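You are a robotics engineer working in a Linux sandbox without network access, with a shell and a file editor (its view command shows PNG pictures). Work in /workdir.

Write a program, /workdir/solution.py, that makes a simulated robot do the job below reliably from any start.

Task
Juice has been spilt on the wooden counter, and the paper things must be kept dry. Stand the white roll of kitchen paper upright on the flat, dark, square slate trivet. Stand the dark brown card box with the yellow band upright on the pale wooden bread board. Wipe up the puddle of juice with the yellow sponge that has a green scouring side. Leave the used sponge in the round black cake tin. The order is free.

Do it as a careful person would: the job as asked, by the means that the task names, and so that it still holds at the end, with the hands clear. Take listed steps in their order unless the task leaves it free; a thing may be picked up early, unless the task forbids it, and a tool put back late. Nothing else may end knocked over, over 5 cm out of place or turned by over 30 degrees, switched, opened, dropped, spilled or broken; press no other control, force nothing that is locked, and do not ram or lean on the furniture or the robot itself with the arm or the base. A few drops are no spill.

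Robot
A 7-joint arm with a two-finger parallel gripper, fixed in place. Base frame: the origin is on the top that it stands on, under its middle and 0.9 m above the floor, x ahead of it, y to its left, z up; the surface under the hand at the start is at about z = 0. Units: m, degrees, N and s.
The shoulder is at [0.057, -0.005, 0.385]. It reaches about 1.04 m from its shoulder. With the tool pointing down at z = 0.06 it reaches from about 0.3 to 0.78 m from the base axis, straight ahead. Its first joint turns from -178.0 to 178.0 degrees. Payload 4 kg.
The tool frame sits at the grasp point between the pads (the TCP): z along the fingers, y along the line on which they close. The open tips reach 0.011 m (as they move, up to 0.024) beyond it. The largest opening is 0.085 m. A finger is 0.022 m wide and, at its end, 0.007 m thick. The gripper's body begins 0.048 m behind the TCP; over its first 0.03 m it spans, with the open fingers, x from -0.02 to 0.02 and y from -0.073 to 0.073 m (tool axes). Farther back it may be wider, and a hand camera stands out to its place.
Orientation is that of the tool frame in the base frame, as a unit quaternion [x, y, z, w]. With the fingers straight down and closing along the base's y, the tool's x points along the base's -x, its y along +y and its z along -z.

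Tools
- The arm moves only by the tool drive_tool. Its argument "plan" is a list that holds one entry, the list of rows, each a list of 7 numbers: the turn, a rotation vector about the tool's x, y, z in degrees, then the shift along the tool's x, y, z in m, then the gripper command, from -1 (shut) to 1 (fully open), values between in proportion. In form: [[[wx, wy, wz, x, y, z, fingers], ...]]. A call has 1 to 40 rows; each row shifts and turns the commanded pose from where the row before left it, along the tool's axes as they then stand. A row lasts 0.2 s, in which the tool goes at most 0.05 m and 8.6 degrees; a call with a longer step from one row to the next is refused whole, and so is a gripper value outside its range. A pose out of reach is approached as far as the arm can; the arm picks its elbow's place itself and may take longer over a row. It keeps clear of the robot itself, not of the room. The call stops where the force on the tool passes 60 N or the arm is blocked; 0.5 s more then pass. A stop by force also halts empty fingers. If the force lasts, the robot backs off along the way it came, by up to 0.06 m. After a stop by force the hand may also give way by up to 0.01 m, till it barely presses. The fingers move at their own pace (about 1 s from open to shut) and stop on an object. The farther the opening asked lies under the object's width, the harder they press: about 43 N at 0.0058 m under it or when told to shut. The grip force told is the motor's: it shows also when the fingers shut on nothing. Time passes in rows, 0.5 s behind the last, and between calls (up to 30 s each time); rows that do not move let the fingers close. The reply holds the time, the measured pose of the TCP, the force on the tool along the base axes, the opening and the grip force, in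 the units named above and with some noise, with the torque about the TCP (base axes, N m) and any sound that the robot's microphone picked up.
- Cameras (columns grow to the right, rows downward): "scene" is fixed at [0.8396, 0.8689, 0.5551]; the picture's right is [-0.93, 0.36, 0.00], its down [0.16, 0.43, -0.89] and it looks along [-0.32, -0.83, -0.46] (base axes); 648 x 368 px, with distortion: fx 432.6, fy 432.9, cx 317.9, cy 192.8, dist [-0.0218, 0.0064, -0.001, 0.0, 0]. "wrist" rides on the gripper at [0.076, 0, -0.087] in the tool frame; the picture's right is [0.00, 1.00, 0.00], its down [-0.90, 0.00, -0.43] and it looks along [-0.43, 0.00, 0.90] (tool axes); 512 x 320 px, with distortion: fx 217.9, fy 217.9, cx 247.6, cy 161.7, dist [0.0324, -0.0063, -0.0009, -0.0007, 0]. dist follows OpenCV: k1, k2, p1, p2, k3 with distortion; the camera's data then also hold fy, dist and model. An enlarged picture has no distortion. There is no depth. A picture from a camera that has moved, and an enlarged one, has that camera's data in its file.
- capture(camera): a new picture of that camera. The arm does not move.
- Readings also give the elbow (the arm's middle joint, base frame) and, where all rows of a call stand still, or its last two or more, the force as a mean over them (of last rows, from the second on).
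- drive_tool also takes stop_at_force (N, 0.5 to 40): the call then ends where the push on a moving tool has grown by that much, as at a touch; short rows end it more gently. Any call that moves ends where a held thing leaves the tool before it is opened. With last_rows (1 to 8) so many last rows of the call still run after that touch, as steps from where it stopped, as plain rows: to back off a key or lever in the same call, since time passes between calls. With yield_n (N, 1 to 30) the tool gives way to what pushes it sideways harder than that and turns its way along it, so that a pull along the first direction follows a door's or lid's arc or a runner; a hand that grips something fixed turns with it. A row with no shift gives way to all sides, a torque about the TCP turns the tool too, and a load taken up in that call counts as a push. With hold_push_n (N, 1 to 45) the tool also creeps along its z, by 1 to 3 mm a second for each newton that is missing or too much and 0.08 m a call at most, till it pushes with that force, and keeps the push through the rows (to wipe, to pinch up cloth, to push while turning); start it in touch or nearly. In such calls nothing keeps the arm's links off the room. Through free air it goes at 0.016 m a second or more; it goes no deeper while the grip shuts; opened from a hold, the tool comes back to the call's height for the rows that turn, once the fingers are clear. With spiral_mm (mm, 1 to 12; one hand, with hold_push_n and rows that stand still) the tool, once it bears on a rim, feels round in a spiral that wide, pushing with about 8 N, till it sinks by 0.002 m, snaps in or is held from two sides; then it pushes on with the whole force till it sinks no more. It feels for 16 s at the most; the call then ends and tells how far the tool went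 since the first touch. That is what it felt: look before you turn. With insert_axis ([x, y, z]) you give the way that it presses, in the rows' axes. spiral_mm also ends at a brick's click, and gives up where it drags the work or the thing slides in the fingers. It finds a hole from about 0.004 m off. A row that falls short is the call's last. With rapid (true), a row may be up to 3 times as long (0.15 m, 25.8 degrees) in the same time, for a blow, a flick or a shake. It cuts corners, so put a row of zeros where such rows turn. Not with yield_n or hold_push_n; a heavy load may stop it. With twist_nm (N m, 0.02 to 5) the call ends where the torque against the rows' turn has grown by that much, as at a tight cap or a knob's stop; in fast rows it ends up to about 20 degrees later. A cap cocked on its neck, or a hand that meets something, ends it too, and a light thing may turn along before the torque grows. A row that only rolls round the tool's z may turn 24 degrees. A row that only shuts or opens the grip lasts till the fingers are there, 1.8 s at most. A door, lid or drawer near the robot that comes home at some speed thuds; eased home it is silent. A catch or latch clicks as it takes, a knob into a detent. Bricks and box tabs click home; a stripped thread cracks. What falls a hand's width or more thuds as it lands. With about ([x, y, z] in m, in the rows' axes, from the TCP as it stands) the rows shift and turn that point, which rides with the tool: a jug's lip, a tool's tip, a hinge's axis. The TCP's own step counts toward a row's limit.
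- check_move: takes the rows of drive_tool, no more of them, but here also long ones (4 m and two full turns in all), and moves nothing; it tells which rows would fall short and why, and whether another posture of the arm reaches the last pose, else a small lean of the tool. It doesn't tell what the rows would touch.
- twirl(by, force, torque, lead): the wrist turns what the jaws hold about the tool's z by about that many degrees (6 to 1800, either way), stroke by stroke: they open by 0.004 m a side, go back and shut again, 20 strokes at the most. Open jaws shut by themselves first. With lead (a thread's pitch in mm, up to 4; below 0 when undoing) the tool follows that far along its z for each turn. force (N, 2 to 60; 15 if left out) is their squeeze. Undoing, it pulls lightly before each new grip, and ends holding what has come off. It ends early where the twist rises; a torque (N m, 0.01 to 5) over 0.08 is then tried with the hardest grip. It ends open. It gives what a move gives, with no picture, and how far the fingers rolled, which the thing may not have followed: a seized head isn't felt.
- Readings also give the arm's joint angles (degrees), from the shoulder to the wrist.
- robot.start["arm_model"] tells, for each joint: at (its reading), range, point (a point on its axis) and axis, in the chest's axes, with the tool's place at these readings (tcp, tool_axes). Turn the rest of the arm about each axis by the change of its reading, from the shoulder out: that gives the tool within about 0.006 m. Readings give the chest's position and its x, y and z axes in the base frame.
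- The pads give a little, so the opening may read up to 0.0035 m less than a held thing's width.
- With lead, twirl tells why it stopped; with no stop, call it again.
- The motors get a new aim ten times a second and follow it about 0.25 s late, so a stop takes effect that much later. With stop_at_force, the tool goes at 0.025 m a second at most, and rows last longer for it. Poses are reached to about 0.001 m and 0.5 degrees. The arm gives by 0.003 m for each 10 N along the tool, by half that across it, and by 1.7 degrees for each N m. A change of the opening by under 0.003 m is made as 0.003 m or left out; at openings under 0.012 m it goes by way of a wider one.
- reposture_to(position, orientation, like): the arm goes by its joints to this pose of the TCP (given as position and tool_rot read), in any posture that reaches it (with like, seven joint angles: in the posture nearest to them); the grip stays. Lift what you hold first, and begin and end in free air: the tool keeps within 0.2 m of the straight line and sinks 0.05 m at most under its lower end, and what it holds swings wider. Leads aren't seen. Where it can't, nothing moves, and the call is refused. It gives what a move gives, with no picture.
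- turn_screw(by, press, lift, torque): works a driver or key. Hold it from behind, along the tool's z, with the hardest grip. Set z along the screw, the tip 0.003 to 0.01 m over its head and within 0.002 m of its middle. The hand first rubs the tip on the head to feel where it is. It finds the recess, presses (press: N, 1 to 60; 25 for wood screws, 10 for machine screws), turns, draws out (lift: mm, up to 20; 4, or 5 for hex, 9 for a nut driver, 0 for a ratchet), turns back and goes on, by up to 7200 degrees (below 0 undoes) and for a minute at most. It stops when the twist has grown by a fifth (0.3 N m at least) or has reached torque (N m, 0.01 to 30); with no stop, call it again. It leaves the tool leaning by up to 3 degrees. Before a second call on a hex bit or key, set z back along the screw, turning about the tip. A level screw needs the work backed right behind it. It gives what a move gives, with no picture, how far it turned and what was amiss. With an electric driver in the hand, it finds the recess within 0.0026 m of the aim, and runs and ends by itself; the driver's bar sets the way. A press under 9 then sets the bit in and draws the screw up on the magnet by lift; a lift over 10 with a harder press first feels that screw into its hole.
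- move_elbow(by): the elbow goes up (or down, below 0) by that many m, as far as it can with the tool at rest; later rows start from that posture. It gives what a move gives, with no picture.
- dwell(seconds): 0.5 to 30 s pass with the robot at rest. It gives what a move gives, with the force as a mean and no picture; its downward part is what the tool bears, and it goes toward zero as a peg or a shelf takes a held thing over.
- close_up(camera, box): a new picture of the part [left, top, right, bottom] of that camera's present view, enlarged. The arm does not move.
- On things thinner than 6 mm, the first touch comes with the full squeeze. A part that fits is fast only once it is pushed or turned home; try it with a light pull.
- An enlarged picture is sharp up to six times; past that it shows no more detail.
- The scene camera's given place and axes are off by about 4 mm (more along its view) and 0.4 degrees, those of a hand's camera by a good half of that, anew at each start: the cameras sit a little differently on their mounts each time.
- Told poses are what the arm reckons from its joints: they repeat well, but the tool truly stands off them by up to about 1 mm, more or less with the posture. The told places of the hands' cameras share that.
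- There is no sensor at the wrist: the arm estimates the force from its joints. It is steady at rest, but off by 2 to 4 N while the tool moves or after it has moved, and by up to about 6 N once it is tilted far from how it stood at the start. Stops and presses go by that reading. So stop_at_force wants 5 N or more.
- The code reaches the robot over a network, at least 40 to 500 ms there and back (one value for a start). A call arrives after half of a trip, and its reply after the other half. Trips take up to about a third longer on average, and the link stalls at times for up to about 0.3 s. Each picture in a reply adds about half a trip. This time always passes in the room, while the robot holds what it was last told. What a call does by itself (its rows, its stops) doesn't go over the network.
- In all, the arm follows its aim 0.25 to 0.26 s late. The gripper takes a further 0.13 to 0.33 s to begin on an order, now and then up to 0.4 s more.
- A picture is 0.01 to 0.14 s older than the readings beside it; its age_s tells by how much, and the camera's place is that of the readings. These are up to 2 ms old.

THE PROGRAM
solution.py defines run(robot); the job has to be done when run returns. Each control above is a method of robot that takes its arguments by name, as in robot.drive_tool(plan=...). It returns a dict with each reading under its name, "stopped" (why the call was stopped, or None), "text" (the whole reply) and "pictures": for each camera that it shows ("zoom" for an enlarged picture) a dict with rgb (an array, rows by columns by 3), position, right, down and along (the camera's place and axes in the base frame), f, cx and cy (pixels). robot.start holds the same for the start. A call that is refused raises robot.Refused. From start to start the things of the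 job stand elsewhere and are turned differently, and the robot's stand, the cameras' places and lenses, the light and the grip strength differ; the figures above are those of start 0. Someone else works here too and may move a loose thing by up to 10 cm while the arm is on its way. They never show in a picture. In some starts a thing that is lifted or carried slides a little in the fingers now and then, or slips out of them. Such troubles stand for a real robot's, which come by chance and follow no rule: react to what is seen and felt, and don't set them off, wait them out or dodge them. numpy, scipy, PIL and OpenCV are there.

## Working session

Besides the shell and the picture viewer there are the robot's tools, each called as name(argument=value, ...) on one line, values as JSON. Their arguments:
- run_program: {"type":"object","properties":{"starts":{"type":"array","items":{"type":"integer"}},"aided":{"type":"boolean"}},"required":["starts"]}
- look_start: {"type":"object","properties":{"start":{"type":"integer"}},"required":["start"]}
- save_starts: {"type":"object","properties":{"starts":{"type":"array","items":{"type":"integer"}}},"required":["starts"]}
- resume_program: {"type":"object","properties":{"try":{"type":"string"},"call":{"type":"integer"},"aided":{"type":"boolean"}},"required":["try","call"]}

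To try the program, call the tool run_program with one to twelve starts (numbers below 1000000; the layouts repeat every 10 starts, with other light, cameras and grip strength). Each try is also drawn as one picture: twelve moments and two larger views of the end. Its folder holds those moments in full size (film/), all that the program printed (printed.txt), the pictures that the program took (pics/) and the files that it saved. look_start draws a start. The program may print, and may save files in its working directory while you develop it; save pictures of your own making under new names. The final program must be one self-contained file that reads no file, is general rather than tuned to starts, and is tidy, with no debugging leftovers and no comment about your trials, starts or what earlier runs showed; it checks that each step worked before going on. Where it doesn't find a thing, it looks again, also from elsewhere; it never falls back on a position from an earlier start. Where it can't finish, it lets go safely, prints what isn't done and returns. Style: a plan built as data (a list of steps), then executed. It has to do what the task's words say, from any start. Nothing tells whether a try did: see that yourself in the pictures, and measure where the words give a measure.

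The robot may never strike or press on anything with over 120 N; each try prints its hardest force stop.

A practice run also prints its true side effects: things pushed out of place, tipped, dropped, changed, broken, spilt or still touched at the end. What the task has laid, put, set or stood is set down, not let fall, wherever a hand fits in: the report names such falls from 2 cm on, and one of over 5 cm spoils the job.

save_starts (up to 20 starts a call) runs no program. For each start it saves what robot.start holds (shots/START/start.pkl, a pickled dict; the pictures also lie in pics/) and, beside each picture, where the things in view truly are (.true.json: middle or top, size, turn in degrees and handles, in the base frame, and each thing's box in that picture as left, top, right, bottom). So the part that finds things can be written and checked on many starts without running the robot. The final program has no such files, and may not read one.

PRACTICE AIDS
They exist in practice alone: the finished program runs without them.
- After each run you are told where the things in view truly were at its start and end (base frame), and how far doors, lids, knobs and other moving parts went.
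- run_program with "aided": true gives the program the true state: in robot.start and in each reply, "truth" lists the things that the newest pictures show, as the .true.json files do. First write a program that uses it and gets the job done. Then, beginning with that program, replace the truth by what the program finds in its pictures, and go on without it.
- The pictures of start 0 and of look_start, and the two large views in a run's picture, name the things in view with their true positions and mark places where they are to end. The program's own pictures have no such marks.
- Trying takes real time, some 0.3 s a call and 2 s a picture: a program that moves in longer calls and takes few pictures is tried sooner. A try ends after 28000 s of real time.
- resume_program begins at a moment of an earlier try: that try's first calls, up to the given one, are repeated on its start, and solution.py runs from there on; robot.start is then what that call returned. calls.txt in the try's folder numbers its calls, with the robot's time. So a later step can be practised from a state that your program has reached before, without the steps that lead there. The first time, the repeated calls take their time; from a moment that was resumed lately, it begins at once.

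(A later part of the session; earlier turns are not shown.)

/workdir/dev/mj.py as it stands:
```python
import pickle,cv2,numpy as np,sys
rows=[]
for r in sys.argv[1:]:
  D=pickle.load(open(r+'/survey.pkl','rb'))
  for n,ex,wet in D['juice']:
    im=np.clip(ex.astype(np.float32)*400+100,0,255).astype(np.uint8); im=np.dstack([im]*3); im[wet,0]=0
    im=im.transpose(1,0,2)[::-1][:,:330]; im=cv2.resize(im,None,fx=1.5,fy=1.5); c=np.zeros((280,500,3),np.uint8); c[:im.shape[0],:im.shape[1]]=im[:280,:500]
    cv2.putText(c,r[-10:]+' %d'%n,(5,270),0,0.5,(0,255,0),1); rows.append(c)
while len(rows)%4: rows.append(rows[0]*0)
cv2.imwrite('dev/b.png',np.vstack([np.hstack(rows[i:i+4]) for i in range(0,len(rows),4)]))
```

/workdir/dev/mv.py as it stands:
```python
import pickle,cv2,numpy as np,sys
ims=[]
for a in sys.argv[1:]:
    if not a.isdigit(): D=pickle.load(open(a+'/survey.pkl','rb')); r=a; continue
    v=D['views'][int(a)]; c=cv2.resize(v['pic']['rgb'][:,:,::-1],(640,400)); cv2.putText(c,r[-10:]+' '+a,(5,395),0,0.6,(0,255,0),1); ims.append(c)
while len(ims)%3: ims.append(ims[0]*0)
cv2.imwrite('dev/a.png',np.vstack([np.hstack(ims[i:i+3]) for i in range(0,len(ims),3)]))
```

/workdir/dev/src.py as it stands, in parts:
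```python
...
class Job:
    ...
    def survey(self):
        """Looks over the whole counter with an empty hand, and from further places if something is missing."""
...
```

```bash
cd /workdir; head -c 900 runs/012_start7/calls.txt; echo; ls runs/012_start7; grep -E "#(4[0-9]|5[0-9]) (drive|repos)" runs/012_start8/printed.txt | cut -c1-130; echo; grep -B3 -A3 "did not arrive" runs/012_start1/printed.txt | cut -c1-250; grep -E -A14 "Now: wipe" runs/012_start5/printed.txt | grep -v locate| cut -c1-170 | head -24
```

```text
1 1.4 s drive_tool
2 1.6 s capture
3 6.8 s reposture_to
4 10.2 s drive_tool
5 10.3 s capture
6 12.2 s drive_tool
7 12.3 s capture
8 15.2 s drive_tool
9 15.4 s capture
10 17.3 s drive_tool
11 17.4 s capture
12 25.0 s drive_tool
13 27.1 s drive_tool
14 27.3 s capture
15 28.6 s drive_tool
16 31.0 s drive_tool
17 32.7 s drive_tool
18 34.3 s drive_tool
19 37.4 s drive_tool
20 37.5 s capture
21 40.1 s drive_tool
22 41.5 s drive_tool
23 43.0 s drive_tool
24 44.1 s drive_tool
25 45.9 s drive_tool
26 48.1 s drive_tool
27 49.9 s reposture_to
28 51.6 s drive_tool
29 51.8 s capture
30 53.7 s drive_tool
31 53.8 s capture
32 56.7 s drive_tool
33 56.9 s capture
34 59.4 s drive_tool
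35 59.5 s capture
36 62.2 s drive_tool
37 65.9 s drive_tool
38 66.1 s capture
39 67.3 s drive_tool
40 70.5 s drive_tool
41 72.7 s drive_tool
42 74.5 s drive_tool
43 83.6 s drive_tool
44 85.2 s drive_tool
45 90.1 s drive_tool
calls.txt
film
film.png
pics
printed.txt
solution.py
survey.pkl
  #40 drive t=77 [0.2616, 0.3582, 0.1338] [31.2, 43.5, -5.1, 121.9, -67.9, 34.3, 153.5] F [0.8, -0.7, -0.7] op 0.0753 0.1  
  #41 drive t=79 [0.2621, 0.3581, 0.1341] [31.2, 43.5, -5.1, 121.9, -68.0, 34.2, 153.5] F [1.7, 0.0, 0.2] op 0.0449 23.2  
  #42 drive t=81 [0.2617, 0.3582, 0.1681] [32.8, 38.3, -2.9, 121.1, -61.5, 38.5, 145.1] F [1.1, -0.8, -3.4] op 0.0449 23.1  
  #43 drive t=90 [0.5122, 0.7636, 0.1738] [68.8, 76.3, 44.3, 31.1, -52.7, 46.9, 16.3] F [1.5, 1.3, -2.4] op 0.0449 23.4  
  #45 drive t=94 [0.5101, 0.7652, 0.147] [68.9, 78.1, 43.0, 31.8, -52.8, 44.2, 16.8] F [-0.8, 0.6, -2.0] op 0.0445 22.8 stopped in
  #46 drive t=95 [0.5102, 0.7657, 0.147] [68.8, 78.2, 43.0, 31.5, -52.7, 44.4, 16.7] F [-0.5, -0.3, 0.6] op 0.0753 0.0  
  #47 drive t=98 [0.51, 0.7654, 0.2117] [68.3, 73.8, 43.8, 28.9, -49.9, 50.3, 13.8] F [0.6, -0.1, -0.6] op 0.0753 0.1  
  #48 drive t=102 [0.4127, 0.4693, 0.4418] [61.2, 41.5, 32.3, 42.5, -27.2, 100.5, 94.3] F [-1.7, 2.2, 1.1] op 0.0757 0.0  
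  #49 repos t=105 [0.4123, 0.469, 0.44] [49.8, 40.1, 0.0, 42.4, -6.0, 97.0, 84.4] F [0.6, 2.2, -0.8] op 0.0753 0.1  
  #50 drive t=106 [0.4121, 0.4691, 0.4401] [49.8, 40.1, 0.0, 42.4, -6.1, 97.0, 84.4] F [0.7, 2.3, -0.8] op 0.085 0.0  
  #52 drive t=109 [0.489, 0.3333, 0.4296] [38.2, 32.9, 1.1, 57.0, -0.7, 90.1, 97.6] F [-0.6, 1.9, 1.5] op 0.085 0.0  
  #54 drive t=112 [0.3203, 0.1642, 0.4508] [31.9, -0.7, 0.1, 99.0, -0.2, 81.3, 103.0] F [2.4, 0.7, 2.4] op 0.085 0.0  
  #56 drive t=115 [0.2001, 0.2417, 0.4597] [40.6, -4.7, -11.4, 101.3, -6.7, 83.2, 83.8] F [1.3, 1.0, 1.2] op 0.085 0.1  
  #58 drive t=121 [0.0576, 0.2548, 0.4808] [91.6, -8.2, 1.1, 100.2, 0.2, 87.9, 44.6] F [-0.4, 0.4, 0.2] op 0.085 0.1  

  #79 drive t=154 [0.5473, 0.0586, 0.0258] [-0.7, 57.2, -11.5, 97.9, 21.8, 26.1, 53.4] F [4.8, -3.0, 9.1] op 0.0467 8.1  
    wiped [ 0.547  0.059  0.026 78.558  0.492] [4.8, -3.0, 9.1]
  #80 drive t=155 [0.5418, 0.0594, 0.0548] [-2.4, 54.3, -14.0, 97.2, 20.5, 31.8, 54.8] F [-1.2, -1.1, 1.0] op 0.046 5.5  
  Trouble: the hand did not arrive: out of reach
    choose 182 0.09124086450960817 [0.55  0.06  0.069 6.981 0.   ] Grip(along=0, across=0, up=0.029, tilt=0, cost=np.float64(0.04864961515923044)) [[ 0.542  0.059  0.055 78.551  0.387] [ 0.546  0.06   0.055 42.766  0.193] [ 0.55   0.06   0.055  6.981
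  #81 drive t=160 [0.5494, 0.0604, 0.0532] [9.2, 53.3, 3.4, 97.0, -5.2, 29.9, 4.6] F [-2.1, -1.2, 0.3] op 0.046 5.9  
  #82 drive t=163 [0.5511, 0.06, 0.0301] [8.9, 56.3, 3.2, 96.3, -5.5, 27.7, 4.4] F [-3.3, -1.7, 3.2] op 0.0464 6.7 stopped in row 9: the force on the tool changed by as much as was asked; the commanded pose now lies on the row's line, as far along as
Now: wipe up the juice with the sponge
  #59 drive t=152 [0.2704, 0.1717, 0.4597] [28.3, -4.5, -3.9, 101.2, -5.9, 85.0, 103.4] F [-1.2, -1.1, 0.5] op 0.082 0.1  
    choose 14 0.637645416672562 [  0.183   0.233   0.063 164.838   0.   ] Grip(along=-0.012, across=0, up=0.029, tilt=0, cost=np.float64(0.2859063022046471)) [[  0.27    
    choose 10 0.32294312234979006 [ 0.501  0.474  0.064 36.865  0.   ] Grip(along=-0.012, across=0, up=0.029, tilt=0, cost=0.24) [[  0.183   0.233   0.064 164.838   0.   
  #60 drive t=156 [0.1831, 0.2345, 0.104] [59.6, 35.6, -2.8, 140.7, 20.7, 3.9, 82.5] F [-0.5, -0.6, 0.8] op 0.082 0.0  
  #61 picture 17 [(' roll', [0.7, 0.326, 0.143], -50.0, 0), ('y box', [0.609, 0.726, 0.094], 53.0, 0), ('ponge', [0.169, 0.235, 0.016], None, None)]
  #62 drive t=158 [0.1826, 0.2332, 0.0691] [64.6, 43.1, 3.0, 141.5, 20.6, -5.0, 81.7] F [0.4, -1.3, -0.2] op 0.082 0.1  
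  #63 drive t=161 [0.1813, 0.2338, 0.0285] [66.5, 51.7, 5.5, 140.3, 20.4, -12.3, 82.1] F [0.4, -1.6, 0.6] op 0.082 0.1  
  #64 drive t=163 [0.1812, 0.2341, 0.0303] [66.6, 51.3, 5.4, 140.4, 20.3, -12.0, 82.0] F [0.4, -1.7, 4.8] op 0.0472 7.7  
  #65 drive t=166 [0.1814, 0.233, 0.0616] [64.6, 44.7, 3.3, 141.5, 21.2, -6.6, 81.2] F [-1.0, -1.8, 1.1] op 0.044 7.4  
    choose 10 0.32294312234979006 [ 0.501  0.474  0.064 36.865  0.   ] Grip(along=-0.012, across=0, up=0.029, tilt=0, cost=np.float64(0.2859063022046471)) [[  0.181   0.2
  #66 drive t=173 [0.4832, 0.4616, 0.063] [56.7, 65.5, 21.3, 64.1, -24.3, 54.8, 4.3] F [0.3, -2.1, -1.2] op 0.0472 5.8  
  #67 drive t=176 [0.4845, 0.4637, 0.0319] [56.6, 68.6, 20.7, 63.3, -24.5, 52.2, 3.7] F [-0.8, -0.7, 2.6] op 0.0467 6.6 stopped in row 11: the force on the tool changed b
    wipe touch [ 0.484  0.464  0.032 36.834 -0.036] [-0.8, -0.7, 2.6]
--
Now: wipe up the juice with the sponge
    choose 42 0.06926651314153524 [ 0.438  0.483  0.064 79.474  0.   ] Grip(along=-0.012, across=0, up=0.029, tilt=0, cost=np.float64(0.2859063022046471)) [[  0.506   0.4
  #90 drive t=254 [0.4384, 0.483, 0.0648] [54.8, 62.7, 6.5, 67.8, -7.7, 49.9, 32.9] F [-1.1, -1.1, 0.0] op 0.0464 5.2  
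  #91 drive t=257 [0.4377, 0.4845, 0.0303] [55.4, 66.2, 7.5, 67.2, -9.5, 47.2, 33.7] F [-1.2, -2.6, 1.7] op 0.0467 7.0 stopped in row 12: the force on the tool changed by
    wipe touch [ 0.438  0.484  0.03  79.611 -0.015] [-1.2, -2.6, 1.7]
  #92 drive t=261 [0.4427, 0.483, 0.0253] [55.3, 66.5, 7.3, 67.4, -8.3, 45.9, 32.6] F [3.1, -0.4, 6.5] op 0.0467 7.6  
    wiped [ 0.443  0.483  0.025 79.201  0.165] [3.1, -0.4, 6.5]
  #93 drive t=262 [0.4375, 0.4824, 0.0552] [54.6, 63.8, 6.5, 67.2, -8.2, 49.9, 32.8] F [-0.9, -0.6, -1.0] op 0.0464 5.9  
    choose 19 0.04837917903952349 [  0.506   0.467   0.24  126.91    0.   ] None [[  0.438   0.482   0.24   79.128  -0.223] [  0.472   0.475   0.24  103.019  -0.111] [  0
```

```bash
cd /workdir; python dev/mj.py runs/012_start5 runs/012_start1; python - <<'E'
import pickle
for s in (1,3,5,9): print(s,len(pickle.load(open(f'/workdir/runs/012_start{s}/survey.pkl','rb'))['views']))
E
python dev/mv.py runs/012_start3 20 21 22 23 runs/012_start9 40 41 42 43 runs/012_start5 30
```

```text
1 40
3 24
5 31
9 47
```

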